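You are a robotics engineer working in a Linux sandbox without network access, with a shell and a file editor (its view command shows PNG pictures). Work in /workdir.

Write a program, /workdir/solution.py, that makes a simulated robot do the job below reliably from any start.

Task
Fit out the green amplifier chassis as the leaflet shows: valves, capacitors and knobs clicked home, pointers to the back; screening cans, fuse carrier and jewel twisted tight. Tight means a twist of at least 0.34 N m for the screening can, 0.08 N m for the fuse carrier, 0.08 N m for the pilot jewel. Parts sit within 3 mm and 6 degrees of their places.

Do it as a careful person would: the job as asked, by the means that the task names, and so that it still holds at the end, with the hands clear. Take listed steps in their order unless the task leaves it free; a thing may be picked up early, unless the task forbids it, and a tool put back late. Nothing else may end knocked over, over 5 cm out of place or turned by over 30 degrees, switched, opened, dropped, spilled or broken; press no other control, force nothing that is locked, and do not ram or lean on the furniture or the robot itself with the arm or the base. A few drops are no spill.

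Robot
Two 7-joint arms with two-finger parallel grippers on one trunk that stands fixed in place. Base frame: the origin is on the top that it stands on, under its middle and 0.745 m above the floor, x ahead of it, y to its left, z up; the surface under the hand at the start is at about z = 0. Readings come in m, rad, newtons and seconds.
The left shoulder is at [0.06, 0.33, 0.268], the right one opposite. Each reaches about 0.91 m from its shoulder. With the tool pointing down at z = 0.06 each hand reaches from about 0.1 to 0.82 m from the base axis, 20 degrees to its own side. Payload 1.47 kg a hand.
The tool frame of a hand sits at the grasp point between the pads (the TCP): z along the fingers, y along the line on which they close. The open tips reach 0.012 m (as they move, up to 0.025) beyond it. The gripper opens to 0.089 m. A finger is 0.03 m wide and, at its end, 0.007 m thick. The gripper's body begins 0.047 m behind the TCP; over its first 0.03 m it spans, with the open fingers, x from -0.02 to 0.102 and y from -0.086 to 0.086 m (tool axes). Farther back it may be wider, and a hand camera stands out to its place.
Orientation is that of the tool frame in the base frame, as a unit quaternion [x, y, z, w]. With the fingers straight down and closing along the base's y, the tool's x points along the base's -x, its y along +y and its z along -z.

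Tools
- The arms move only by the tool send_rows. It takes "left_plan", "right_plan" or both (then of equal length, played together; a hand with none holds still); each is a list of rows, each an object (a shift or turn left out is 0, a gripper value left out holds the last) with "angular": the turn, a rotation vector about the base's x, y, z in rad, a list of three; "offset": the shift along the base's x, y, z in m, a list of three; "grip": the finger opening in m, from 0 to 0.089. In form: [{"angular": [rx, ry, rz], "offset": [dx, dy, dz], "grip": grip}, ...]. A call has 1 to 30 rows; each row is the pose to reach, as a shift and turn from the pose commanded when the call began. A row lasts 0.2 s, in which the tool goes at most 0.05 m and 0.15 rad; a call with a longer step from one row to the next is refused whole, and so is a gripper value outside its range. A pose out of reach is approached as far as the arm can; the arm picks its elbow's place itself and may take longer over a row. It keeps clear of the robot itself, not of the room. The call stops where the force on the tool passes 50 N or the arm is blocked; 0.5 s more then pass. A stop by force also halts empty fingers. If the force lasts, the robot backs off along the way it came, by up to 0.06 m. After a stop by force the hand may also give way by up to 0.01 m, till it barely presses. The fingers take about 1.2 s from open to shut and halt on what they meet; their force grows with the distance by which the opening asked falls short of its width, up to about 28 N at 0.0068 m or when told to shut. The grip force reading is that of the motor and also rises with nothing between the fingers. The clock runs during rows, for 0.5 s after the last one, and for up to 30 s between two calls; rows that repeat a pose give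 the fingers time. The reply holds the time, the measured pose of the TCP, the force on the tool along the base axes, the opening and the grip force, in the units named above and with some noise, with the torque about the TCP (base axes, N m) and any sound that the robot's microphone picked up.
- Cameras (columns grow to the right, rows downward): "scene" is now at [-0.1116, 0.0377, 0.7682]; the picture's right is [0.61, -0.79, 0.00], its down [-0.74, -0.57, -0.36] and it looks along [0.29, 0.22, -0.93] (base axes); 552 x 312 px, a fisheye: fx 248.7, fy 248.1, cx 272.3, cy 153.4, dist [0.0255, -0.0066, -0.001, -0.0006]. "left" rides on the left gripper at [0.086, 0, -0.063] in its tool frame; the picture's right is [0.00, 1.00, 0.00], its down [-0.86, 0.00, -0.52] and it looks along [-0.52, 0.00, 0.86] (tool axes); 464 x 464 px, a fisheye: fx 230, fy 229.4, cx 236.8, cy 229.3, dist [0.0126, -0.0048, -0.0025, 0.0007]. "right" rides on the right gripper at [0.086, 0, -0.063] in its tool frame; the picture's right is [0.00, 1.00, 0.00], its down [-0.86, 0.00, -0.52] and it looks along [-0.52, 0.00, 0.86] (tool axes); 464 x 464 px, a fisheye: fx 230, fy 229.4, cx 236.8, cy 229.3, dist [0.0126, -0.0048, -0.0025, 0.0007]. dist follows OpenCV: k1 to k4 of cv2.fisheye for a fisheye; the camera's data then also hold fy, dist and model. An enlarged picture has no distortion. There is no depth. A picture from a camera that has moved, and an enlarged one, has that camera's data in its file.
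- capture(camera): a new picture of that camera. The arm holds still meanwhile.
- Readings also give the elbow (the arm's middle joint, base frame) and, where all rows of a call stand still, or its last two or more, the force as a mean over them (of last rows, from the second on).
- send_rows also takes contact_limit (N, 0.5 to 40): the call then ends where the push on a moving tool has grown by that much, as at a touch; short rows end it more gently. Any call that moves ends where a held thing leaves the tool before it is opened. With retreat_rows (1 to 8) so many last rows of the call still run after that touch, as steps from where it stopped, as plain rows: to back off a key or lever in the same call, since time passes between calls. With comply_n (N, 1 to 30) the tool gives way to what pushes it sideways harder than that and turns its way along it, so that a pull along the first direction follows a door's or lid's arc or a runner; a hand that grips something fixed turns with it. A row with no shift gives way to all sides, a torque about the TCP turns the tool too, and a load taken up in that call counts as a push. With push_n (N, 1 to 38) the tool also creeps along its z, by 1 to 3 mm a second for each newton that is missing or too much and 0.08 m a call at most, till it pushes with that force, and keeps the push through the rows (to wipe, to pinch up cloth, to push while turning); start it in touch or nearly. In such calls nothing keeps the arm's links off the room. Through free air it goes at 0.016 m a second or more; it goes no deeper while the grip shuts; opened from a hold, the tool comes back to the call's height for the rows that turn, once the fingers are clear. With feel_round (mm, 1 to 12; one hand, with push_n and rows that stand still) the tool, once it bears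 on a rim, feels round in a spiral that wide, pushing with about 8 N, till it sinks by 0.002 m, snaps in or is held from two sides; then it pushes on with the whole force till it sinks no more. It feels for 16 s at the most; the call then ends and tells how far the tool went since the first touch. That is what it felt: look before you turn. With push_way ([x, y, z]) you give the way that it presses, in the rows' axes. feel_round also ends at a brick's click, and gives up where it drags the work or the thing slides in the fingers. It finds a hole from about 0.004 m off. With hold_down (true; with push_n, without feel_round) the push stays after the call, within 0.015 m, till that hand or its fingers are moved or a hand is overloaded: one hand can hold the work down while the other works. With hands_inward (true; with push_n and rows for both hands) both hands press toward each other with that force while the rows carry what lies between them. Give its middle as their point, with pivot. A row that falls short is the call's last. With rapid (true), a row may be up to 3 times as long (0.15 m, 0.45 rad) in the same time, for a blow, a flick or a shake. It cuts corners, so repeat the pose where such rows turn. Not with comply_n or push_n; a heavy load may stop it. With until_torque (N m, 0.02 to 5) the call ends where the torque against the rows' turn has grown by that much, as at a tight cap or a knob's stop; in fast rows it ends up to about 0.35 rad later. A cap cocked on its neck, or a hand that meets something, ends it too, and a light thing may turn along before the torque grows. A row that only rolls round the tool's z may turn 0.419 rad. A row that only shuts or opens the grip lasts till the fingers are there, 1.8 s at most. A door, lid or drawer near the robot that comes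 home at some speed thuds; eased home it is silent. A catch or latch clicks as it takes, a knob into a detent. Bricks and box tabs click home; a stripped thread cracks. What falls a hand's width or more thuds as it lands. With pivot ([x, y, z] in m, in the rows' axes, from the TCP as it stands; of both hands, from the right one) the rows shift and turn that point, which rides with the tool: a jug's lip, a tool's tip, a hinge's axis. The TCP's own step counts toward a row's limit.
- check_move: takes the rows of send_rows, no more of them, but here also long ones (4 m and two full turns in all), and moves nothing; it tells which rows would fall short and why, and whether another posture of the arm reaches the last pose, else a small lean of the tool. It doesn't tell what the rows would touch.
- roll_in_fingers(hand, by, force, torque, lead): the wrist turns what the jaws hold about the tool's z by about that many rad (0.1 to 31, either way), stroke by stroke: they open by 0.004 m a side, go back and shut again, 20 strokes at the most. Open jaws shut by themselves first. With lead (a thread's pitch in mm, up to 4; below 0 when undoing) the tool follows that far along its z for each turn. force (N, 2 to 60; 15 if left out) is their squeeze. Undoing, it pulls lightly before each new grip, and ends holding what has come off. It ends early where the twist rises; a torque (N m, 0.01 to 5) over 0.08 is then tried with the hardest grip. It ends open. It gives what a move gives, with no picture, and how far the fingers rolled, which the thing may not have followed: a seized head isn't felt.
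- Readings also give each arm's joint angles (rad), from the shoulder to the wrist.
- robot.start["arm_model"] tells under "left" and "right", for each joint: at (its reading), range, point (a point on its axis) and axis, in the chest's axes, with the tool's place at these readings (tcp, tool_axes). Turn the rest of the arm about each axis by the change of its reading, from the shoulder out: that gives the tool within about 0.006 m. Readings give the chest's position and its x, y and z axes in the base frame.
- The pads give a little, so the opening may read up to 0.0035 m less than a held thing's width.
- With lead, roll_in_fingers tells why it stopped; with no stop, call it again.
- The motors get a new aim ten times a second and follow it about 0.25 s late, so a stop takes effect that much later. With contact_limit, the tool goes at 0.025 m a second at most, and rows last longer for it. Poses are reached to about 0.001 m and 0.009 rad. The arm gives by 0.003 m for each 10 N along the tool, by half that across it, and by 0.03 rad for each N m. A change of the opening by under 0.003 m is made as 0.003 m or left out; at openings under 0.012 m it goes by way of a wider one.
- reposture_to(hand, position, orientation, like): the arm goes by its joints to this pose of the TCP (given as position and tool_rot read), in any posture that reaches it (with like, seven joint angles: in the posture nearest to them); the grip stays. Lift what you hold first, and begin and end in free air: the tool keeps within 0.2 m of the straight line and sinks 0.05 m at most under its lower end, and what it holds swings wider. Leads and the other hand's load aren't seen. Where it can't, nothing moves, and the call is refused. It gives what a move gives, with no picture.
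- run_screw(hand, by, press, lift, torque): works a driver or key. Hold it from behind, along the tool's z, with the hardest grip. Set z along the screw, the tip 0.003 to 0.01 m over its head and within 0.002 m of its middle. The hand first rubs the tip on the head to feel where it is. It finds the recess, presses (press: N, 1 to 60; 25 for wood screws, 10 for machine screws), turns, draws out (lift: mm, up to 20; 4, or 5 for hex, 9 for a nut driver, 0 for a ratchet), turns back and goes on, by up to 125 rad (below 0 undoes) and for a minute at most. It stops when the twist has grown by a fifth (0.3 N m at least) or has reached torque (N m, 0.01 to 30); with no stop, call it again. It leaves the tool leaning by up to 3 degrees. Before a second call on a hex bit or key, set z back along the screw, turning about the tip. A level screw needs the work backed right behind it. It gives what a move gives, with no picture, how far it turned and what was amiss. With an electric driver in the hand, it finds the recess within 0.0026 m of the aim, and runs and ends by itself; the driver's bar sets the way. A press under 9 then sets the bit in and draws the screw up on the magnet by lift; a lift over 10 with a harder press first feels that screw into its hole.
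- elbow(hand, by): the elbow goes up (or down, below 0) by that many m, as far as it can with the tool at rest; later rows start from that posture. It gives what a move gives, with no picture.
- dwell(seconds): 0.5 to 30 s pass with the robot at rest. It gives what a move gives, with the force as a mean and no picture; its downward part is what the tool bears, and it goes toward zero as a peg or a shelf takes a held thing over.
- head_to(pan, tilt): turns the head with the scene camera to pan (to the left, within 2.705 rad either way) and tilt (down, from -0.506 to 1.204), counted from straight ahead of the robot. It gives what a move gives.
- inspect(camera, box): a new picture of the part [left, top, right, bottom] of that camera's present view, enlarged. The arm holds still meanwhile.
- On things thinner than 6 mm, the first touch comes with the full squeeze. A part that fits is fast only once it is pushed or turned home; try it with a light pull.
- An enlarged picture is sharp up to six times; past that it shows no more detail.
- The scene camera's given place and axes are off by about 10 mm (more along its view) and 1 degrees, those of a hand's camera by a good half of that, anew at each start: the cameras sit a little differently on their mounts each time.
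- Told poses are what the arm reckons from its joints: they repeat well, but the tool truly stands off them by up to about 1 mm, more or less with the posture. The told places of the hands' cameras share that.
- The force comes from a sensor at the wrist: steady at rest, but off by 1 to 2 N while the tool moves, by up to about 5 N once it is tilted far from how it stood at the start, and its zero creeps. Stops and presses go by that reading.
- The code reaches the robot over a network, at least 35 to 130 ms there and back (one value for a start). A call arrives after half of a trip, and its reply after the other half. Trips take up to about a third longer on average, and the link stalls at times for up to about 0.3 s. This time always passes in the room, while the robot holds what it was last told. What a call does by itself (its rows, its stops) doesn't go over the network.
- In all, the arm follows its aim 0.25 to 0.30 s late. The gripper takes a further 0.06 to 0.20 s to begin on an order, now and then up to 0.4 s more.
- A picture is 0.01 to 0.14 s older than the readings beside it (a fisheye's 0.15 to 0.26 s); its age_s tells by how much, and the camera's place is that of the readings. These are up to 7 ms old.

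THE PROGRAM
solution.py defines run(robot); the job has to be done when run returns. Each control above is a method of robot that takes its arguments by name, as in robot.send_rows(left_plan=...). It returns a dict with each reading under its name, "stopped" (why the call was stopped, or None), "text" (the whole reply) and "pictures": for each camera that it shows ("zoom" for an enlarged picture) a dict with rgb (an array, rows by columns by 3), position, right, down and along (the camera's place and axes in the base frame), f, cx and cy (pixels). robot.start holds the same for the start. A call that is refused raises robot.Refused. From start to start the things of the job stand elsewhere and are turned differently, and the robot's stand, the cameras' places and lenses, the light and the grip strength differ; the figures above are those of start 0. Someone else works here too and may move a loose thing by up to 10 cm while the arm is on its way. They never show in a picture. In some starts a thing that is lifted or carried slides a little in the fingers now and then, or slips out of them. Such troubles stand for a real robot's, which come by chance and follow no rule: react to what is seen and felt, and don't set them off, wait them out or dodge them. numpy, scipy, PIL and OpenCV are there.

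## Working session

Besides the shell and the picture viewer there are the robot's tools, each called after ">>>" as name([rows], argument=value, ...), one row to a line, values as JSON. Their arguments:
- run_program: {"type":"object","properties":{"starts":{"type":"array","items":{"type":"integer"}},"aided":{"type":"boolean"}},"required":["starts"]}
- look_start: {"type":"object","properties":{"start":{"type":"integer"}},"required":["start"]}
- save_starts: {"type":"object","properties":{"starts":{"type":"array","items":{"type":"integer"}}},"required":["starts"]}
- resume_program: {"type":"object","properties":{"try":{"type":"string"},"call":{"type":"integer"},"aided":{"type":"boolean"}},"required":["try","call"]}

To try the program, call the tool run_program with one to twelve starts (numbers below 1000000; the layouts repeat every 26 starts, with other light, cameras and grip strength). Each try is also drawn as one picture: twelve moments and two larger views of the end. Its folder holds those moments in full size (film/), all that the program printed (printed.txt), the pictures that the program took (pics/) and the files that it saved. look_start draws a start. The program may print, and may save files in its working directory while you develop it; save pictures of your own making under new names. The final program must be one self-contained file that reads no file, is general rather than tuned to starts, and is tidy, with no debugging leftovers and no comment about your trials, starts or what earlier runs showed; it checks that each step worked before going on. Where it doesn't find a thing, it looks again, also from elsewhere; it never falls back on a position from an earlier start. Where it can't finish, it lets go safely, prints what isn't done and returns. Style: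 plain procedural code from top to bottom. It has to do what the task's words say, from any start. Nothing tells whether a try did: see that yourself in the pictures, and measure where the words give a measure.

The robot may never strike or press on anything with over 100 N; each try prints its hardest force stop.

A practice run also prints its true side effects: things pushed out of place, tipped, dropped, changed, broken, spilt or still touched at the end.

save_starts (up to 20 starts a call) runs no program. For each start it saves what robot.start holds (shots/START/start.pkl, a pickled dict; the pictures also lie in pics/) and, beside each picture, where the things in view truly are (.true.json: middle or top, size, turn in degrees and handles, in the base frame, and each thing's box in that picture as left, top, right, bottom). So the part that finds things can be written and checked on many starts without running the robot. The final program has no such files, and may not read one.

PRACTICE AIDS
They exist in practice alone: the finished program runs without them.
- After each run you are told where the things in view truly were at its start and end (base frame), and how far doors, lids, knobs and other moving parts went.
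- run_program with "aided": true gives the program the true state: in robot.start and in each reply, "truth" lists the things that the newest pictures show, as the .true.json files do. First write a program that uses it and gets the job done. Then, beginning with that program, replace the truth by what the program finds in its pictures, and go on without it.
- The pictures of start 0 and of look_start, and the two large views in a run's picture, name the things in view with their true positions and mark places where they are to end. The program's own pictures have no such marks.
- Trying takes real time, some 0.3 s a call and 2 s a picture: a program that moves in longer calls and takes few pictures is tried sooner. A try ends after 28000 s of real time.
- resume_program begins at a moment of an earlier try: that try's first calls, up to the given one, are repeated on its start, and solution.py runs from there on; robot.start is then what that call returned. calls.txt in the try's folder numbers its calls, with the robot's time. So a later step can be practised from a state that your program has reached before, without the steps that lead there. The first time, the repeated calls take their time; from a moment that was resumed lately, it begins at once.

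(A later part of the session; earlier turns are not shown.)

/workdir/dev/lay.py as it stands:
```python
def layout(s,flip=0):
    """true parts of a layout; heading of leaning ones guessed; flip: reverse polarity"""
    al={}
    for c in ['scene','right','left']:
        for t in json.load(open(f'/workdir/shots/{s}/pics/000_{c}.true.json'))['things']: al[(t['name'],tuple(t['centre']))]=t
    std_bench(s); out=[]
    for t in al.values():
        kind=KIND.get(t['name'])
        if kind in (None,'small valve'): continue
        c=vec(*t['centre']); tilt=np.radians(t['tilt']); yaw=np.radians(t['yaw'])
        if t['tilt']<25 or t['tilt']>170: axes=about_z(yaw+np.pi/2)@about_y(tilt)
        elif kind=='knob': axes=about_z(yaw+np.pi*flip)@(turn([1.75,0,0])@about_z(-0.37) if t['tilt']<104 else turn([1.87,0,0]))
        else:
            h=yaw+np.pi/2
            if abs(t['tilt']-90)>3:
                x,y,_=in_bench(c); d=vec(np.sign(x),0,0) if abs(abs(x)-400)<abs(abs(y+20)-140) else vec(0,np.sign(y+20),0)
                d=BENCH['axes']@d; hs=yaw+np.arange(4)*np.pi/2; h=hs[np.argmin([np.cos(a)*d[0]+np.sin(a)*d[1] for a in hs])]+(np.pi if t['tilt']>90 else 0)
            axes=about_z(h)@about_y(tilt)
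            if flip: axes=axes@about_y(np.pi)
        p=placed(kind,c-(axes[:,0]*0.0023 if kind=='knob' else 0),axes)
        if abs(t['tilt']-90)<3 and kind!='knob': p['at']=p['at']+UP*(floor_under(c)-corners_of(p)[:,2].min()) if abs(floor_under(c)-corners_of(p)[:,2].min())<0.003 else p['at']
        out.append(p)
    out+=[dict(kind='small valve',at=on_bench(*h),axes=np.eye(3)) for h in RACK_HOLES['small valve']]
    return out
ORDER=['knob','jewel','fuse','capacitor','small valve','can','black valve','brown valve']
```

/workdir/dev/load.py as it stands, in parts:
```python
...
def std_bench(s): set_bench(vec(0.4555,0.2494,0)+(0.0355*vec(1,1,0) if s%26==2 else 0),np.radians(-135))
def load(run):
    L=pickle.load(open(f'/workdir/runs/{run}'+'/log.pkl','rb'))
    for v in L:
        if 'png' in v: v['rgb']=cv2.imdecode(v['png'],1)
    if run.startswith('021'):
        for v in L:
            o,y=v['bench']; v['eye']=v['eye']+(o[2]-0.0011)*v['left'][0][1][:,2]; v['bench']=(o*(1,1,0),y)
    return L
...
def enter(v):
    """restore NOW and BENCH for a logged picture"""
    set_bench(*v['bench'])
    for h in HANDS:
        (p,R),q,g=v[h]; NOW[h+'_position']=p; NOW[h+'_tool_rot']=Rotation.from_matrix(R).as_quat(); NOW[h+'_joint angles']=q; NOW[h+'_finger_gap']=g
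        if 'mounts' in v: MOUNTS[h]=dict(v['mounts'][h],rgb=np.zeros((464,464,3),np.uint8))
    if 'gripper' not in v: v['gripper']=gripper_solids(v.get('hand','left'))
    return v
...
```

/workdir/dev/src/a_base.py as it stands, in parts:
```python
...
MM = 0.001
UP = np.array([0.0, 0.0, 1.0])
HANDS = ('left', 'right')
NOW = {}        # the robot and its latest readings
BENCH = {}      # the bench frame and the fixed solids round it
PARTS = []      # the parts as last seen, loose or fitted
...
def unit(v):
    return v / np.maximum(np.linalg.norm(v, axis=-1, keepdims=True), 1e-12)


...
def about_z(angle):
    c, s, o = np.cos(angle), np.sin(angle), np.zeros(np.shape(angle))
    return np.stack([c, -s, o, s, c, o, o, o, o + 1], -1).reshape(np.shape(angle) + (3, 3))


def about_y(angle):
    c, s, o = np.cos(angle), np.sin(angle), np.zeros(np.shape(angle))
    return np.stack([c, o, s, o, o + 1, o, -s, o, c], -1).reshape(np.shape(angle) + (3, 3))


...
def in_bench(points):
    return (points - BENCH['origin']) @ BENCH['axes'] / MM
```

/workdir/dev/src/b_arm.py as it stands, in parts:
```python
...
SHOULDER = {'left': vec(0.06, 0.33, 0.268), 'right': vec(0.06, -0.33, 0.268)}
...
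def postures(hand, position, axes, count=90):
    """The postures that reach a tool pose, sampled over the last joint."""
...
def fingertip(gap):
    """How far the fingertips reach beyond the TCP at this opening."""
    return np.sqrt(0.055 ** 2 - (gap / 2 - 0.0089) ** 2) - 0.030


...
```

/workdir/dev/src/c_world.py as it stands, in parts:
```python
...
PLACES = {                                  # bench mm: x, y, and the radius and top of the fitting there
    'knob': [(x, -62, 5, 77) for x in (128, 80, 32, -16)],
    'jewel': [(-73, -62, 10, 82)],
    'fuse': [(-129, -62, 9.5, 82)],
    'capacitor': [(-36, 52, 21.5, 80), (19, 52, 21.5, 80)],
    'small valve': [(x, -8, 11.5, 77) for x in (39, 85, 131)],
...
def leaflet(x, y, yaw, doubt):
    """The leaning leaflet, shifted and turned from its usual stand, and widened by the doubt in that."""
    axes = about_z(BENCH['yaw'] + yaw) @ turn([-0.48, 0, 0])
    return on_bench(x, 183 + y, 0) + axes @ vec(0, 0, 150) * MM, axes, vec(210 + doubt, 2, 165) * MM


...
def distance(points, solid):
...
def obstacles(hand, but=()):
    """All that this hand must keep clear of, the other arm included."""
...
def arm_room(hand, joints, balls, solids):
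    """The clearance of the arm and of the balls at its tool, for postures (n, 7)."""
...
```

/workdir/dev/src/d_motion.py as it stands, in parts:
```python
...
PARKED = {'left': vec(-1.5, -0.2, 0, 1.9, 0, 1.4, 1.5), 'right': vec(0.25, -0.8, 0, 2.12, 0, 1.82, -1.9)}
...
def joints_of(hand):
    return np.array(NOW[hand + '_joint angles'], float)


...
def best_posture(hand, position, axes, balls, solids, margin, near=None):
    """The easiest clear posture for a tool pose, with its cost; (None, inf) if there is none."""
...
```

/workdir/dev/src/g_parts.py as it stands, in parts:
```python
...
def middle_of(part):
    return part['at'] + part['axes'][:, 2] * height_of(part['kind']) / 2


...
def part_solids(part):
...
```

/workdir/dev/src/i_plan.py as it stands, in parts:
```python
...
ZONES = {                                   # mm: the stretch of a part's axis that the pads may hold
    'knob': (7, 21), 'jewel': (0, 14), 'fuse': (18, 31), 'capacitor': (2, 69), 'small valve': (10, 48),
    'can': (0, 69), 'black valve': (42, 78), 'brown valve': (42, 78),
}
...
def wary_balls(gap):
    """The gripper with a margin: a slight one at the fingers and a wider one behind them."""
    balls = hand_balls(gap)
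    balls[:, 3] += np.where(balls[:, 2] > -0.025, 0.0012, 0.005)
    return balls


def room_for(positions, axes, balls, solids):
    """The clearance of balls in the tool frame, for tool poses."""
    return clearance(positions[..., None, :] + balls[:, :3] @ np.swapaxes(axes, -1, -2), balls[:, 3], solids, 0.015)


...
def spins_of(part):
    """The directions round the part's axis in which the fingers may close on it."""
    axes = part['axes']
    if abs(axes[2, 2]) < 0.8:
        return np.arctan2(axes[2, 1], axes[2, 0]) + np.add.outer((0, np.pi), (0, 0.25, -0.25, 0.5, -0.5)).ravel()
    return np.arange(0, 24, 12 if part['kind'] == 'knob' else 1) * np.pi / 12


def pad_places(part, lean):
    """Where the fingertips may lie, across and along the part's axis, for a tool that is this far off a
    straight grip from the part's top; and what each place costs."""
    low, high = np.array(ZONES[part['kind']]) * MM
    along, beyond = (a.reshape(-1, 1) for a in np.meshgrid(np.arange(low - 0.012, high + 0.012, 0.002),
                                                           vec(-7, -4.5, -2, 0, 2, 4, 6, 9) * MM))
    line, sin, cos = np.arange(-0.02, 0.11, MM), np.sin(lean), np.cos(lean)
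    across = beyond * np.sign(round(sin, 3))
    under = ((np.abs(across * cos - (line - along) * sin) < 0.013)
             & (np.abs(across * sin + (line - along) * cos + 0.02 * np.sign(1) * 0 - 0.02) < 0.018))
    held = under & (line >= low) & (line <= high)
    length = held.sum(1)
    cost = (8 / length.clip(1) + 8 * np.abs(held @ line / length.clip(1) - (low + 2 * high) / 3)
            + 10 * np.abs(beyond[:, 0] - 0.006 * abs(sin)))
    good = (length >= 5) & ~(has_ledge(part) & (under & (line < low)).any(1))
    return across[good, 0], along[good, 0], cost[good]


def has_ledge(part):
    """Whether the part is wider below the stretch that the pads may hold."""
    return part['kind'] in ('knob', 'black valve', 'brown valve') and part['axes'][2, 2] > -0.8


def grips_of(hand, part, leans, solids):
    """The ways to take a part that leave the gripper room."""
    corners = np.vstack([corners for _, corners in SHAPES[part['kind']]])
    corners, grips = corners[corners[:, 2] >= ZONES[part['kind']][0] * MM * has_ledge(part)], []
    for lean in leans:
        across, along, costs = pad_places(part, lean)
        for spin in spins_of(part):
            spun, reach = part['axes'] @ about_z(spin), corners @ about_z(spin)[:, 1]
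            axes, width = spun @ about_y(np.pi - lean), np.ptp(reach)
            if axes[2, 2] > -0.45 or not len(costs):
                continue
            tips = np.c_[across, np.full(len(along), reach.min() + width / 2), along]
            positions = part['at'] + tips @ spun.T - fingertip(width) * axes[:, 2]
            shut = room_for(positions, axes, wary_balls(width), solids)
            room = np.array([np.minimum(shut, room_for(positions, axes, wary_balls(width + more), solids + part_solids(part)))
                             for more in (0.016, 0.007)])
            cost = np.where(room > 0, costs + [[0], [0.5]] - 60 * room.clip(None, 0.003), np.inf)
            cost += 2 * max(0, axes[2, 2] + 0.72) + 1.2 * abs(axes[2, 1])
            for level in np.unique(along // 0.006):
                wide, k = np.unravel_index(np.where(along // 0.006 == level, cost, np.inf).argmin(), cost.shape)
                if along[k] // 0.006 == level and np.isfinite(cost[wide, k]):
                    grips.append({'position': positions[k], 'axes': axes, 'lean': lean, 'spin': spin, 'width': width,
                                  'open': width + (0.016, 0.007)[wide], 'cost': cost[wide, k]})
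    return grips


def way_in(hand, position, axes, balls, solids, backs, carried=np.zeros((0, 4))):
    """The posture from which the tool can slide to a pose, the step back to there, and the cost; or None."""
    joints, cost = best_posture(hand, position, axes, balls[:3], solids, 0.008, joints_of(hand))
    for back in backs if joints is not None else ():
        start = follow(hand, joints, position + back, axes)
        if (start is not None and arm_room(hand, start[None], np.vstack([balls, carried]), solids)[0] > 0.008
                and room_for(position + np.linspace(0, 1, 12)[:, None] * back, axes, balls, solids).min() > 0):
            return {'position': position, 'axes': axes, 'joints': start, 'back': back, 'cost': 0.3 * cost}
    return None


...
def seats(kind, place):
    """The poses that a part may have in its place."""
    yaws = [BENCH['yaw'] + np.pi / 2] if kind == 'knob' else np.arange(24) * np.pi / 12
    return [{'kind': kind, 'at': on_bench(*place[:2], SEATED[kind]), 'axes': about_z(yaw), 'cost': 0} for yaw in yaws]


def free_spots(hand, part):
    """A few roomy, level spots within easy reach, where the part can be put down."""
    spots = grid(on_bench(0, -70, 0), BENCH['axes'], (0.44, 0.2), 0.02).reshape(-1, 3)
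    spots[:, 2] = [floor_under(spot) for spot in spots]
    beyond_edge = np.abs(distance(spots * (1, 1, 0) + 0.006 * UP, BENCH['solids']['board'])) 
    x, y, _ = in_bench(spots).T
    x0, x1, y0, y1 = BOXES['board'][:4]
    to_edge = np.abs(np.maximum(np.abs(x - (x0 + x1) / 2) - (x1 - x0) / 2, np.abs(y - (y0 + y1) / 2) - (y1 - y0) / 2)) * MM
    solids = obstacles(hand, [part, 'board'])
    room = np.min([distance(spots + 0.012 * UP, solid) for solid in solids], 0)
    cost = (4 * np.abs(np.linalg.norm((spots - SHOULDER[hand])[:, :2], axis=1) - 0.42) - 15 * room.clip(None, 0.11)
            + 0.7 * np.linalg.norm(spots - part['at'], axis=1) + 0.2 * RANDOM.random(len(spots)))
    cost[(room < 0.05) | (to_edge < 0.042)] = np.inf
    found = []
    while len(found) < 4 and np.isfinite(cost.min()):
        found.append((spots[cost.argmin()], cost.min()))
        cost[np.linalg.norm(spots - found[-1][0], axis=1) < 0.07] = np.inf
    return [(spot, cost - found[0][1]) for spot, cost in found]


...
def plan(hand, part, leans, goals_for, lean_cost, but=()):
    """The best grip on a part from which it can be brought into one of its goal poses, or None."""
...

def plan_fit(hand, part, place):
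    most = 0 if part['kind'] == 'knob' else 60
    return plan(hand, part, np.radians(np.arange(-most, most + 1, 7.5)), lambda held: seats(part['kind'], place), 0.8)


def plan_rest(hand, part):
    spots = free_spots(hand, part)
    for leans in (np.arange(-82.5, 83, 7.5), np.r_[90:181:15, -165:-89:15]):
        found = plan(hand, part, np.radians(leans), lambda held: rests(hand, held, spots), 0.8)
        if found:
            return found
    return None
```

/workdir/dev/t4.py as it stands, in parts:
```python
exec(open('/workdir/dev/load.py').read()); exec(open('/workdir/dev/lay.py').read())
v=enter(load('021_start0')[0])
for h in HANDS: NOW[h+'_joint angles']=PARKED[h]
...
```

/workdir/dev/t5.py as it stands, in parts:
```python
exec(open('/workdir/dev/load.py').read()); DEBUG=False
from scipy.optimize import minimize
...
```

```bash
cd /workdir; sed -i 's/turn(\[-0.48, 0, 0\])/turn([-0.51, 0, 0])/' dev/src/c_world.py; sed -i '/if DEBUG: print/d' dev/src/f_bench.py
python3 - <<'E'
p='dev/lay.py'; s=open(p).read()
s=s.replace("    std_bench(s); out=[]\n","""    std_bench(s); out=[]
    LF={0:(-2,0,0),4:(15,11,0),6:(-6,12,0),14:(-45,-11,0),21:(22,4,0),24:(-78,-6,0),11:(-24,3,-.024),2:(-13,-11,0),1:(-85,-8,.05),13:(75,5,0),17:(-55,-10,.06),19:(-70,0,.06),20:(55,0,.04),7:(15,5,0),8:(25,5,0),9:(10,8,0),10:(10,5,0),12:(20,0,0),25:(20,8,0)}
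    BENCH['solids']['leaflet']=leaflet(*LF.get(s,(0,5,0)),3)
""")
open(p,'w').write(s)
p='dev/src/i_plan.py'; s=open(p).read()
a=s.index('def grips_of('); b=s.index('def way_in(')
s=s[:a]+'''def grips_of(part, leans, solids):
    """The ways to take a part that leave the gripper room."""
    corners = np.vstack([corners for _, corners in SHAPES[part['kind']]])
    corners, grips = corners[corners[:, 2] >= ZONES[part['kind']][0] * MM * has_ledge(part)], []
    for lean in leans:
        across, along, costs = pad_places(part, lean)
        for spin in spins_of(part):
            spun, reach = part['axes'] @ about_z(spin), corners @ about_z(spin)[:, 1]
            axes, width = spun @ about_y(np.pi - lean), np.ptp(reach)
            if axes[2, 2] > -0.45 or not len(costs):
                continue
            tips = np.c_[across, np.full(len(along), reach.min() + width / 2), along]
            positions = part['at'] + tips @ spun.T - fingertip(width) * axes[:, 2]
            shut, options = room_for(positions, axes, wary_balls(width), solids), {}
            free = np.flatnonzero(shut > 0)
            for gap, more in ((width + 0.016, 0), (width + 0.007, 0.5)) if len(free) else ():
                room = np.minimum(shut[free], room_for(positions[free], axes, wary_balls(gap), solids + part_solids(part)))
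                for k, least in zip(free[room > 0], room[room > 0]):
                    cost = costs[k] + more - 60 * min(least, 0.003) + 2 * max(0, axes[2, 2] + 0.72) + 1.2 * abs(axes[2, 1])
                    if cost < options.get(along[k] // 0.006, {'cost': np.inf})['cost']:
                        options[along[k] // 0.006] = {'position': positions[k], 'axes': axes, 'lean': lean, 'spin': spin,
                                                      'width': width, 'open': gap, 'cost': cost}
            grips += options.values()
    return grips


'''+s[b:]
s=s.replace("grips_of(hand, part, leans, solids)","grips_of(part, leans, solids)").replace(" + 0.02 * np.sign(1) * 0","")
s=s.replace("""    beyond_edge = np.abs(distance(spots * (1, 1, 0) + 0.006 * UP, BENCH['solids']['board'])) \n""","")
open(p,'w').write(s)
E
export OMP_NUM_THREADS=1 OPENBLAS_NUM_THREADS=1; (timeout 560 python3 dev/t4.py 0 > /tmp/a0.txt &  timeout 560 python3 dev/t4.py 1 > /tmp/a1.txt; wait); cat /tmp/a0.txt /tmp/a1.txt
```

```text
0 10s kno:L67(3.9)>S45(1.9)>F0(0.3) kno:S-7(0.5)>F0(0.3) kno:S-14(1.2)>F0(0.3) kno:L75(3.6)>S45(1.9)>F0(0.3) fus:F59(1.6) cap:L82(3.1)>F45(0.6) cap:L-82(3.1)>F-52(0.6) can:!!NONE [593. 180.  21.] [-0.8  0.6  0.2] can:F-52(1.0) can:L135(6.1)>F45(1.1) bla:F45(1.2) bla:F-59(0.3) bro:F45(0.4)
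1 10s kno:L82(3.5)>S45(1.9)>F0(0.2) fus:L82(3.6)>F59(1.4) cap:L82(3.9)>F59(0.6) cap:F29(0.2) can:F45(1.1) can:F-52(1.0) can:L67(3.2)>F59(1.0) bla:F52(0.4) bla:F59(0.6) bro:F45(0.6)
2 10s kno:L67(4.6)>S29(1.8)>F0(0.2) fus:!!NONE [192.  56.  24.] [0.8 0.6 0. ] cap:F37(0.3) cap:F45(1.6) sma:F-7(-0.0) can:F52(1.1) can:F-52(1.2) can:L105(4.2)>F59(1.0) bla:F-7(-0.4) bla:F45(0.3) bro:!!NONE [843. 646.  16.] [ 0.7 -0.7 -0. ]
3 8s fus:F-52(1.3) cap:L-90(4.2)>F59(0.8) cap:F59(1.0) can:F59(2.1) can:F-45(1.0) can:F-52(1.0) bla:F-59(0.5) bro:L105(5.5)>F59(0.3)
4 10s fus:F-52(1.3) cap:L90(3.2)>F-59(0.6) cap:L75(3.8)>F52(0.5) can:L82(3.1)>F59(1.0) can:!!NONE [335. 122.  27.] [-0.7  0.8  0. ] can:L82(3.2)>F59(1.0) bla:F45(0.1) bla:F59(0.4) bro:L-75(5.2)>F45(0.3)
5 10s kno:!!NONE [140. -18.  11.] [0. 0. 1.] kno:!!NONE [ 67. 114.  10.] [ 1.   0.2 -0.2] fus:L67(3.4)>F52(1.3) cap:L-119(4.1)>F-52(0.5) cap:F-52(0.7) can:L82(3.4)>F59(0.9) can:L105(3.5)>F52(1.0) can:L75(3.3)>F59(1.0) bla:F-52(0.4) bla:F59(0.6) bro:F52(1.1)
6 10s kno:S14(0.5)>F0(0.2) kno:L67(4.1)>S45(1.9)>F0(0.2) fus:L82(3.4)>F52(1.3) cap:L119(4.1)>F-59(0.6) cap:F29(0.2) can:F59(1.5) can:F45(1.0) can:F45(1.2) bla:F45(0.3) bla:F59(0.6) bro:L119(4.3)>F59(0.3)
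7 10s kno:!!NONE [177.  21.  23.] [0. 0. 1.] fus:F37(1.6) cap:L82(3.5)>F-59(0.6) cap:L82(3.7)>F52(0.6) can:!!NONE [603. 181.  17.] [-0.3  1.   0.1] can:F-52(2.1) can:L-82(4.2)>F45(1.1) bla:F52(0.2) bro:F52(1.0)
8 10s kno:!!NONE [180.  24.  23.] [0. 0. 1.] fus:F37(1.6) cap:L90(3.2)>F-59(0.5) cap:!!NONE [872. 594.  17.] [-0.9  0.4  0. ] can:F59(1.1) can:F52(2.0) bla:F59(0.5) bla:F-59(0.4) bro:F52(1.6)
9 9s kno:L82(3.5)>S45(1.9)>F0(0.3) fus:F52(1.7) cap:F-59(1.0) cap:L82(2.9)>F52(0.6) can:L82(3.2)>F59(0.9) can:F59(1.2) can:F-59(1.1) bla:F59(0.3) bla:F-45(0.3) bro:F45(0.5)
10 11s kno:!!NONE [167. -49.  10.] [ 0.3  1.  -0.2] fus:!!NONE [126.  59.  24.] [0.5 0.8 0. ] cap:F-52(0.7) can:L82(3.0)>F59(1.0) can:F59(2.0) can:L90(3.4)>F59(1.0) bla:F45(0.5) bro:!!NONE [844. 254.  16.] [ 0.7  0.7 -0. ]
11 10s fus:F59(3.3) cap:L82(3.3)>F-59(0.6) cap:L-82(3.1)>F-52(0.7) can:F59(2.1) can:F45(1.8) can:L75(3.1)>F59(1.0) bla:F52(0.7) bla:F37(0.4) bro:L-135(4.7)>F59(0.3)
12 10s kno:S-14(0.4)>F0(0.2) fus:F52(1.4) cap:!!NONE [742. 446.  29.] [ 0.7 -0.8  0. ] can:F59(1.1) can:F45(1.1) can:F45(1.0) bla:F37(0.1) bla:F59(0.4) bro:F59(1.3)
13 9s kno:L-82(4.2)>S-82(2.6)>F0(0.2) fus:F45(1.4) cap:F-45(1.5) cap:F45(0.8) can:F59(1.4) can:F-52(1.2) can:F59(2.0) bla:F45(0.3) bla:L82(2.8)>F59(0.3) bro:F45(0.5)
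14 10s kno:S52(2.6)>F0(0.3) fus:L105(4.4)>F52(1.4) cap:L82(3.2)>F52(0.6) cap:L82(3.1)>F45(0.7) can:L82(3.6)>F59(1.0) can:F-59(3.1) can:L-82(2.9)>F45(1.0) bla:F59(0.5) bla:F59(0.3) bro:!!NONE [893. 545.  16.] [-0.6  0.8 -0. ]
15 12s kno:L82(3.6)>S45(2.2)>F0(0.3) kno:L105(4.5)>S45(2.2)>F0(0.3) fus:F-52(1.6) cap:L-75(3.7)>F52(0.6) cap:L82(2.9)>F52(0.6) can:L82(3.0)>F59(1.2) can:F45(1.0) can:L105(4.3)>F59(1.1) bla:F52(0.3) bla:F52(0.5) bro:F-7(-0.1)
16 9s kno:L75(3.6)>L75(3.1)>S-82(2.5)>F0(0.2) fus:F-59(3.0) cap:F-45(1.0) cap:F-59(1.0) can:!!NONE [554. 153.  15.] [ 0.7 -0.7  0. ] can:F-52(1.2) can:L82(3.6)>F59(1.0) bla:F45(0.4) bla:F45(0.5) bro:F59(1.5)
17 11s fus:L90(4.4)>F52(1.3) cap:L82(3.0)>F52(0.6) can:F45(1.2) can:F-59(2.8) can:F-45(0.8) bla:F29(0.1) bla:F45(0.7) bro:L-150(6.5)>F59(0.3)
18 9s fus:L90(4.0)>F52(1.3) cap:L119(4.9)>F52(0.5) cap:F45(0.7) can:F59(1.6) can:F59(2.5) can:L82(3.3)>F59(1.0) bla:F59(1.5) bla:F59(1.1) bro:L-105(3.9)>F45(0.3)
19 10s fus:F45(1.4) cap:L105(3.8)>F-59(0.6) cap:L75(5.0)>F52(0.7) can:F45(1.1) can:F-59(1.3) can:L82(3.4)>F59(1.0) bla:F37(0.4) bro:!!NONE [736. 335.  16.] [ 0.7  0.7 -0. ]
20 8s fus:!!NONE [303. 338.  12.] [ 0.9 -0.4  0. ] cap:F59(2.4) cap:F45(0.7) can:!!NONE [516.  67.  15.] [-0.7 -0.7  0. ] can:F-52(1.1) can:F59(2.0) bla:F59(0.6) bla:F-52(0.7) bro:L119(4.2)>F59(0.3)
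21 12s fus:!!NONE [166. 248.  16.] [-0. -0. -1.] cap:L-119(4.5)>F-52(0.5) cap:S-59(1.6)>F0(-0.8) can:F-59(3.7) can:F29(0.6) can:L75(3.1)>F59(1.0) bla:L-82(2.6)>F45(0.3) bla:F59(0.6) bro:F-7(-0.1)
22 10s kno:S-7(0.8)>F0(0.3) fus:L82(4.1)>F52(1.4) cap:F45(0.7) cap:L82(3.1)>F-52(0.6) can:L75(3.8)>F45(1.0) can:F52(1.1) can:L82(3.6)>F59(1.0) bla:F-45(0.5) bla:F-52(0.3) bro:L-90(3.4)>F45(0.3)
23 9s fus:L90(4.0)>F-59(1.7) cap:L82(4.3)>F-52(0.8) cap:F29(1.4) can:L-75(3.4)>F59(1.0) can:F37(1.3) can:F-52(1.0) bla:F59(0.7) bro:!!NONE [929. 328.  16.] [ 0.8  0.6 -0. ]
24 8s fus:F52(1.4) cap:!!NONE [906. 413.  17.] [-0.2 -1.   0. ] cap:L82(5.4)>F52(0.6) can:F45(1.1) can:F-45(1.2) can:F45(1.1) bla:F59(0.4) bla:F59(0.5) bro:L82(2.9)>F59(0.3)
25 9s kno:L82(3.4)>S45(1.9)>F0(0.2) fus:F52(1.7) cap:F59(1.0) cap:F-59(2.2) can:L82(3.4)>F45(0.9) can:L82(3.3)>F52(1.0) can:F-59(0.9) bla:F-52(1.2) bla:F59(0.2) bro:F45(0.5)
0 10s kno:L82(3.5)>S45(1.9)>F0(0.3) kno:S-7(0.5)>F0(0.3) kno:S-14(1.2)>F0(0.3) kno:L105(4.2)>S45(1.9)>F0(0.3) fus:F52(1.4) cap:F52(0.9) cap:F52(0.7) can:!!NONE [593. 180.  21.] [ 0.8 -0.6 -0.2] can:F-45(1.1) can:F-52(2.2) bla:F59(1.0) bla:F45(0.2) bro:L105(3.5)>F59(1.0)
1 10s kno:L119(4.5)>S45(1.9)>F0(0.2) fus:F-59(3.1) cap:F52(1.4) cap:L82(3.9)>F52(0.5) can:L82(3.3)>F59(1.0) can:F59(1.2) can:L90(3.4)>F59(1.0) bla:L-82(2.7)>F52(0.3) bla:F45(0.3) bro:F59(1.5)
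2 10s kno:!!NONE [347. -68.   9.] [ 0.6  0.8 -0.3] fus:L82(3.7)>F59(1.9) cap:L105(3.9)>F-59(1.6) cap:L-82(4.2)>F52(0.7) sma:F-7(-0.0) can:F59(1.7) can:F45(1.0) can:F-52(1.0) bla:F-7(-0.4) bla:F-52(0.4) bro:L82(3.9)>F59(0.3)
3 9s fus:L82(3.6)>F52(1.6) cap:L82(4.4)>F-59(0.9) cap:L82(3.7)>F-52(0.8) can:F59(2.0) can:F45(1.1) can:F45(1.3) bla:F59(0.3) bro:L82(3.9)>F59(0.3)
4 7s fus:F52(1.5) cap:F45(1.8) cap:F-52(1.2) can:L82(3.1)>F59(1.0) can:!!NONE [335. 122.  27.] [ 0.7 -0.8 -0. ] can:F-59(2.2) bla:F59(0.6) bla:F52(0.6) bro:L82(3.8)>F59(0.3)
5 10s kno:!!NONE [140. -18.  11.] [0. 0. 1.] kno:L67(4.3)>S45(1.9)>F0(0.3) fus:F59(3.3) cap:F45(0.7) cap:L82(3.1)>F52(0.7) can:L82(3.3)>F59(0.9) can:F-52(1.1) can:F45(1.2) bla:L-82(2.6)>F52(0.3) bla:F-59(0.7) bro:L82(3.9)>F59(0.3)
6 10s kno:S14(0.5)>F0(0.2) kno:L-135(5.4)>S29(1.8)>F0(0.2) fus:L82(3.4)>F52(1.3) cap:F29(0.1) cap:L-105(3.6)>F-52(0.5) can:L82(3.1)>F59(0.9) can:F-45(1.1) can:F-59(1.3) bla:F-59(1.1) bla:F59(1.0) bro:F29(0.0)
7 10s kno:!!NONE [177.  21.  23.] [0. 0. 1.] fus:F-52(1.4) cap:F37(0.3) cap:L90(3.6)>F45(0.6) can:!!NONE [603. 181.  17.] [ 0.3 -1.  -0.1] can:L-135(6.1)>F45(1.0) can:L82(3.3)>F59(1.0) bla:F59(0.5) bro:F45(0.5)
8 10s kno:!!NONE [180.  24.  23.] [0. 0. 1.] fus:F52(1.4) cap:L82(3.3)>F59(0.6) cap:!!NONE [872. 594.  17.] [ 0.9 -0.4 -0. ] can:F59(1.9) can:F45(1.3) bla:F37(0.4) bla:F45(0.3) bro:L75(4.0)>F59(0.3)
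9 11s kno:L82(3.4)>S45(1.9)>F0(0.2) fus:F59(1.9) cap:L105(3.5)>F52(0.5) cap:F-37(0.4) can:L82(3.0)>F59(1.0) can:L82(3.0)>F52(1.0) can:F-59(1.9) bla:F45(0.4) bla:L82(2.7)>F59(0.2) bro:L82(3.8)>F59(0.3)
10 10s kno:S-75(3.6)>F0(0.3) fus:L105(5.4)>F52(1.4) cap:F-59(1.6) can:L82(3.2)>F59(1.0) can:F59(2.7) can:F59(1.2) bla:F45(0.4) bro:!!NONE [844. 254.  17.] [-0.7 -0.7  0. ]
11 8s fus:L-82(3.9)>F45(1.4) cap:L-82(3.6)>F-59(0.6) cap:F59(1.3) can:F59(1.8) can:L82(3.3)>F52(1.0) can:F37(1.2) bla:F59(1.3) bla:F59(0.6) bro:F29(0.0)
12 12s kno:S-14(0.4)>F0(0.2) fus:F52(1.5) cap:L75(3.4)>F-59(0.6) can:L82(3.2)>F59(1.0) can:L82(3.5)>F52(1.0) can:F45(1.2) bla:F59(0.6) bla:F-59(1.6) bro:L-90(3.3)>F45(0.4)
13 10s kno:L-82(3.6)>S-82(2.6)>F0(0.3) fus:F45(1.7) cap:L-90(3.2)>F-59(0.7) cap:F52(1.8) can:F52(1.0) can:F52(1.0) can:F59(2.1) bla:F52(0.4) bla:F45(0.4) bro:L-105(3.5)>F45(0.3)
14 10s kno:L90(4.0)>S45(2.0)>F0(0.3) fus:F45(1.4) cap:L-82(4.8)>F-52(0.5) cap:F45(0.7) can:L-82(3.0)>F45(0.9) can:F59(1.8) can:L82(3.2)>F59(1.0) bla:F45(0.3) bla:F45(0.3) bro:!!NONE [893. 545.  17.] [ 0.6 -0.8  0. ]
15 9s kno:L82(3.5)>S45(2.2)>F0(0.3) kno:!!NONE [158. -45.   9.] [ 0.9  0.4 -0.3] fus:F59(3.1) cap:F-45(1.0) cap:F-52(0.7) can:L82(3.1)>F59(0.9) can:F-45(1.1) can:F-59(2.0) bla:F45(0.5) bla:F-59(0.6) bro:F-7(-0.1)
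16 9s kno:L-135(5.5)>L75(3.1)>L75(3.1)>S-82(2.5)> fus:F29(2.4) cap:F59(2.7) cap:F52(1.0) can:!!NONE [554. 153.  15.] [-0.7  0.7 -0. ] can:L82(3.0)>F52(1.0) can:F45(1.2) bla:F52(0.4) bla:F45(0.3) bro:L-82(4.0)>F45(0.3)
17 10s fus:!!NONE [235. 285.  12.] [ 1.   0.3 -0. ] cap:F-52(1.2) can:L82(3.2)>F59(1.0) can:F-52(1.0) can:F59(2.0) bla:F59(0.7) bla:F45(0.2) bro:F59(1.2)
18 7s fus:F52(1.4) cap:F-45(2.1) cap:F52(1.8) can:F59(1.7) can:F29(0.8) can:F-59(2.2) bla:F45(1.7) bla:F59(1.2) bro:F45(0.4)
19 9s fus:F45(1.6) cap:L82(3.2)>F-59(0.5) cap:!!NONE [894. 398.  17.] [ 0.6  0.8 -0. ] can:F59(2.0) can:F45(1.2) can:F-59(1.0) bla:F59(0.4) bro:L75(3.9)>F45(0.6)
20 9s fus:F59(3.2) cap:L-90(3.2)>F-52(0.5) cap:L-82(3.5)>F52(0.6) can:!!NONE [516.  67.  15.] [ 0.7  0.7 -0. ] can:F52(1.0) can:F-52(1.0) bla:F45(0.4) bla:F45(0.3) bro:F29(0.2)
21 10s fus:!!NONE [166. 248.  16.] [-0. -0. -1.] cap:F59(1.7) cap:F-59(2.6) can:L82(3.0)>F59(1.0) can:L82(3.1)>F52(1.0) can:L82(3.3)>F59(1.0) bla:F-45(0.3) bla:F45(0.2) bro:F-7(-0.1)
22 9s kno:S-7(0.8)>F0(0.3) fus:F52(1.5) cap:L-105(3.6)>F-52(0.5) cap:F-52(0.6) can:F37(1.9) can:F59(1.2) can:F-59(0.8) bla:F59(1.0) bla:F59(2.2) bro:F59(1.4)
23 9s fus:F52(1.5) cap:L-82(4.3)>F-52(0.6) cap:F-59(2.9) can:F52(1.4) can:F52(1.0) can:L105(3.8)>F-59(1.2) bla:F45(0.2) bro:!!NONE [929. 328.  17.] [-0.8 -0.6  0. ]
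24 8s fus:L90(4.1)>F-52(1.6) cap:!!NONE [906. 413.  17.] [ 0.2  1.  -0. ] cap:!!NONE [750. 311.  17.] [-0.7 -0.7 -0. ] can:L82(3.1)>F59(1.0) can:F45(0.9) can:F37(1.2) bla:F45(0.4) bla:F-59(0.8) bro:F52(1.2)
25 10s kno:L82(3.9)>S45(1.9)>F0(0.2) fus:F-52(1.4) cap:L-82(3.5)>F52(0.6) cap:F-45(1.4) can:L75(3.2)>F59(0.9) can:F45(1.0) can:F45(1.2) bla:F59(0.6) bla:F45(0.7) bro:L119(4.4)>F59(0.3)
```

```bash
cd /workdir; python3 - <<'E'
p='dev/src/i_plan.py'; s=open(p).read()
s=s.replace("""    return np.arange(0, 24, 12 if part['kind'] == 'knob' else 1) * np.pi / 12
""","""    return np.array([0, 0.5, 1, 1.5]) * np.pi if part['kind'] == 'knob' else np.arange(24) * np.pi / 12
""")
s=s.replace("""def plan_fit(hand, part, place):
    most = 0 if part['kind'] == 'knob' else 60
    return plan(hand, part, np.radians(np.arange(-most, most + 1, 7.5)), lambda held: seats(part['kind'], place), 0.8)
""","""def plan_fit(hand, part, place):
    if part['kind'] == 'knob':
        return plan(hand, part, [0], lambda held: seats('knob', place) * (abs(held['axes'][1, 1]) > 0.99), 0)
    return plan(hand, part, np.radians(np.arange(-60, 61, 7.5)), lambda held: seats(part['kind'], place), 0.8)
""").replace("(abs(held['axes'][1, 1]) > 0.99), 0)","int(abs(held['axes'][1, 1]) > 0.99), 0)")
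open(p,'w').write(s)
E
cat > dev/t6.py <<'E'
exec(open('/workdir/dev/load.py').read()); exec(open('/workdir/dev/lay.py').read())
v=enter(load('021_start0')[0])
for h in HANDS: NOW[h+'_joint angles']=PARKED[h]
flip=int(sys.argv[1])
for s in [int(a) for a in sys.argv[2:]] or range(26):
    P=layout(s,flip)
    for kind in ORDER:
        ph=[dict(seats(k,pl)[0],fitted=True) for k in ORDER[:ORDER.index(kind)+1] for pl in PLACES[k][:len(PLACES[k])-(k==kind)]]
        for part in [p for p in P if p['kind']==kind and not(flip and abs(p['axes'][2,2])>0.8)]:
            PARTS[:]=ph+[p for p in P if ORDER.index(p['kind'])>=ORDER.index(kind)]
            if plan_fit('left',part,PLACES[kind][-1]) or plan_rest('left',part): continue
            PARTS[:]=P; e=plan_rest('left',part); r=None if e else plan_rest('right',part)
            PARTS[:]=[part]; a=None if e else plan_rest('left',part)
            print(s,kind,in_bench(middle_of(part)).round(),(part['axes'][:,2]@BENCH['axes']).round(1),'d %.3f'%np.linalg.norm((middle_of(part)-SHOULDER['left'])[:2]),'early' if e else 'NO', 'right' if r else '', 'alone' if a else '',flush=True)
E
export OMP_NUM_THREADS=1 OPENBLAS_NUM_THREADS=1; (timeout 560 python3 dev/t6.py 0 > /tmp/a0.txt &  timeout 560 python3 dev/t6.py 1 > /tmp/a1.txt; wait); cat /tmp/a0.txt; echo; cat /tmp/a1.txt
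```

```text
0 can [-48. 146.  21.] [ 0.2 -1.   0.2] d 0.554 early  
2 fuse [373. -50.  24.] [-1.   0.1  0. ] d 0.304 NO  
2 brown valve [-504.   -6.   16.] [ 0.1  1.  -0. ] d 0.844 NO  
4 can [175.   5.  27.] [-0.1 -1.   0. ] d 0.345 NO  
5 knob [ 371. -179.   10.] [-0.8  0.6 -0.2] d 0.216 NO  
7 can [-56. 153.  17.] [-0.5 -0.9  0.1] d 0.563 early  
8 capacitor [-538.   51.   17.] [ 0.4 -0.9  0. ] d 0.854 NO  
10 knob [415.   7.  10.] [-0.9 -0.5 -0.2] d 0.394 NO  
10 fuse [368. -98.  24.] [-1.  -0.2  0. ] d 0.279 NO  
10 brown valve [-278.  271.   16.] [-1. -0. -0.] d 0.788 NO  
12 capacitor [-342.   64.   29.] [0.1 1.  0. ] d 0.692 NO  alone
14 brown valve [-518.  100.   16.] [-0.2 -1.  -0. ] d 0.860 NO  
16 can [ -1. 138.  15.] [-0.1  1.   0. ] d 0.525 early  
19 brown valve [-259.  138.   16.] [-1.  -0.1 -0. ] d 0.676 NO  
20 fuse [  45. -170.   12.] [-0.3  0.9  0. ] d 0.243 NO  
20 can [ 86. 172.  15.] [ 1. -0.  0.] d 0.526 NO  
21 fuse [ 206. -204.   16.] [ 0.  0. -1.] d 0.134 NO  
23 brown valve [-390.  279.   16.] [-1.   0.1 -0. ] d 0.869 NO  
24 capacitor [-434.  203.   17.] [0.8 0.5 0. ] d 0.850 NO  

0 can [-48. 146.  21.] [-0.2  1.  -0.2] d 0.554 early  
2 knob [352. 148.   9.] [-0.9 -0.1 -0.3] d 0.491 NO  
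4 can [175.   5.  27.] [ 0.1  1.  -0. ] d 0.345 NO  
7 can [-56. 153.  17.] [ 0.5  0.9 -0.1] d 0.563 early  
8 capacitor [-538.   51.   17.] [-0.4  0.9 -0. ] d 0.854 NO  
10 brown valve [-278.  271.   17.] [1. 0. 0.] d 0.788 NO  
14 brown valve [-518.  100.   17.] [0.2 1.  0. ] d 0.860 NO  
15 knob [419.  -2.   9.] [-0.9  0.3 -0.3] d 0.388 NO  alone
16 can [ -1. 138.  15.] [ 0.1 -1.  -0. ] d 0.525 early  
17 fuse [ 131. -181.   12.] [-0.9  0.5 -0. ] d 0.181 NO  
19 capacitor [-415.  205.   17.] [-1.  -0.1 -0. ] d 0.837 NO  
20 can [ 86. 172.  15.] [-1.  0. -0.] d 0.526 NO  
23 brown valve [-390.  279.   17.] [ 1.  -0.1  0. ] d 0.869 NO  
24 capacitor [-434.  203.   17.] [-0.8 -0.5 -0. ] d 0.850 NO  
24 capacitor [-252.  165.   17.] [ 1. -0. -0.] d 0.690 NO  
```

```bash
cd /workdir; cat > dev/t7.py <<'E'
exec(open('/workdir/dev/load.py').read()); exec(open('/workdir/dev/lay.py').read())
v=enter(load('021_start0')[0])
for h in HANDS: NOW[h+'_joint angles']=PARKED[h]
from collections import Counter
for s,flip,xy in ((21,0,(206,-204)),(20,0,(45,-170)),(17,1,(131,-181)),(5,0,(371,-179)),(10,0,(415,7)),(2,1,(352,148)),(10,0,(-278,271)),(23,0,(-390,279)),(23,1,(-390,279)),(19,0,(-259,138)),(14,0,(-518,100))):
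    PARTS[:]=layout(s,flip); part=min(PARTS,key=lambda p:np.linalg.norm(in_bench(middle_of(p))[:2]-xy))
    for hand in HANDS:
        solids=obstacles(hand,[part]); G=grips_of(part,np.radians(np.arange(-172.5,181,7.5)),solids); C=Counter(); seen=set(); best=(-1,None)
        for g in G:
            if (g['lean'],g['spin']) in seen: continue
            seen.add((g['lean'],g['spin'])); Q=postures(hand,g['position'],g['axes'])
            if not len(Q): C['ik']+=1; continue
            b=wary_balls(g['open']); r=arm_room(hand,Q,b[:3],solids)
            if r.max()<0.008:
                C['room']+=1
                if r.max()>best[0]:
                    q=Q[r.argmax()]; best=(r.max(),[n for n,so in BENCH['solids'].items() if arm_room(hand,q[None],b[:3],[so])[0]<0.008][:3])
                continue
            if best_posture(hand,g['position'],g['axes'],b[:3],solids,0.008,joints_of(hand))[0] is None: C['cost']+=1; continue
            along=-0.07*g['axes'][:,2]
            C['ok %d'%np.degrees(g['lean']) if way_in(hand,g['position'],g['axes'],b,solids+part_solids(part),[0.07 * unit(UP + unit(along)), along, 0.07 * UP, along * (1, 1, 0.4)]) else 'back']+=1
        print(s,part['kind'],hand,dict(C),best)
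E
python3 dev/t7.py
```

```text
21 fuse left {'room': 22, 'back': 45, 'ok -165': 10, 'ok -157': 8, 'ok -150': 7, 'ok -142': 9, 'ok 119': 1, 'ok 127': 4, 'ok 135': 6, 'ok 142': 11, 'ok 150': 4, 'ok 157': 1} (np.float64(0.0077868309578265), [('left', 'shoulder')])
21 fuse right {'room': 22, 'back': 33, 'ok -165': 9, 'ok -157': 9, 'ok -150': 9, 'ik': 10, 'ok -142': 8, 'cost': 6, 'ok 127': 2, 'ok 135': 4, 'ok 142': 7, 'ok 150': 6, 'ok 157': 2, 'ok 165': 1} (np.float64(0.0077868309578265835), [('left', 'shoulder')])
20 fuse left {} (-1, None)
20 fuse right {} (-1, None)
17 fuse left {'room': 2} (np.float64(-0.017580449675273786), [('left', 'shoulder')])
17 fuse right {'room': 2} (np.float64(-0.017580449675273703), [('left', 'shoulder')])
5 knob left {} (-1, None)
5 knob right {} (-1, None)
10 knob left {} (-1, None)
10 knob right {} (-1, None)
2 knob left {} (-1, None)
2 knob right {} (-1, None)
10 brown valve left {'room': 2, 'ik': 44, 'ok -97': 1} (np.float64(0.0030835267838461612), ['leaflet'])
10 brown valve right {'ik': 47} (-1, None)
23 brown valve left {'ik': 67} (-1, None)
23 brown valve right {'ik': 67} (-1, None)
23 brown valve left {'ik': 73, 'room': 1} (np.float64(0.0033574443727853245), ['leaflet'])
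23 brown valve right {'ik': 74} (-1, None)
19 brown valve left {'ik': 13} (-1, None)
19 brown valve right {'ik': 13} (-1, None)
14 brown valve left {'ik': 100} (-1, None)
14 brown valve right {'ik': 100} (-1, None)
```

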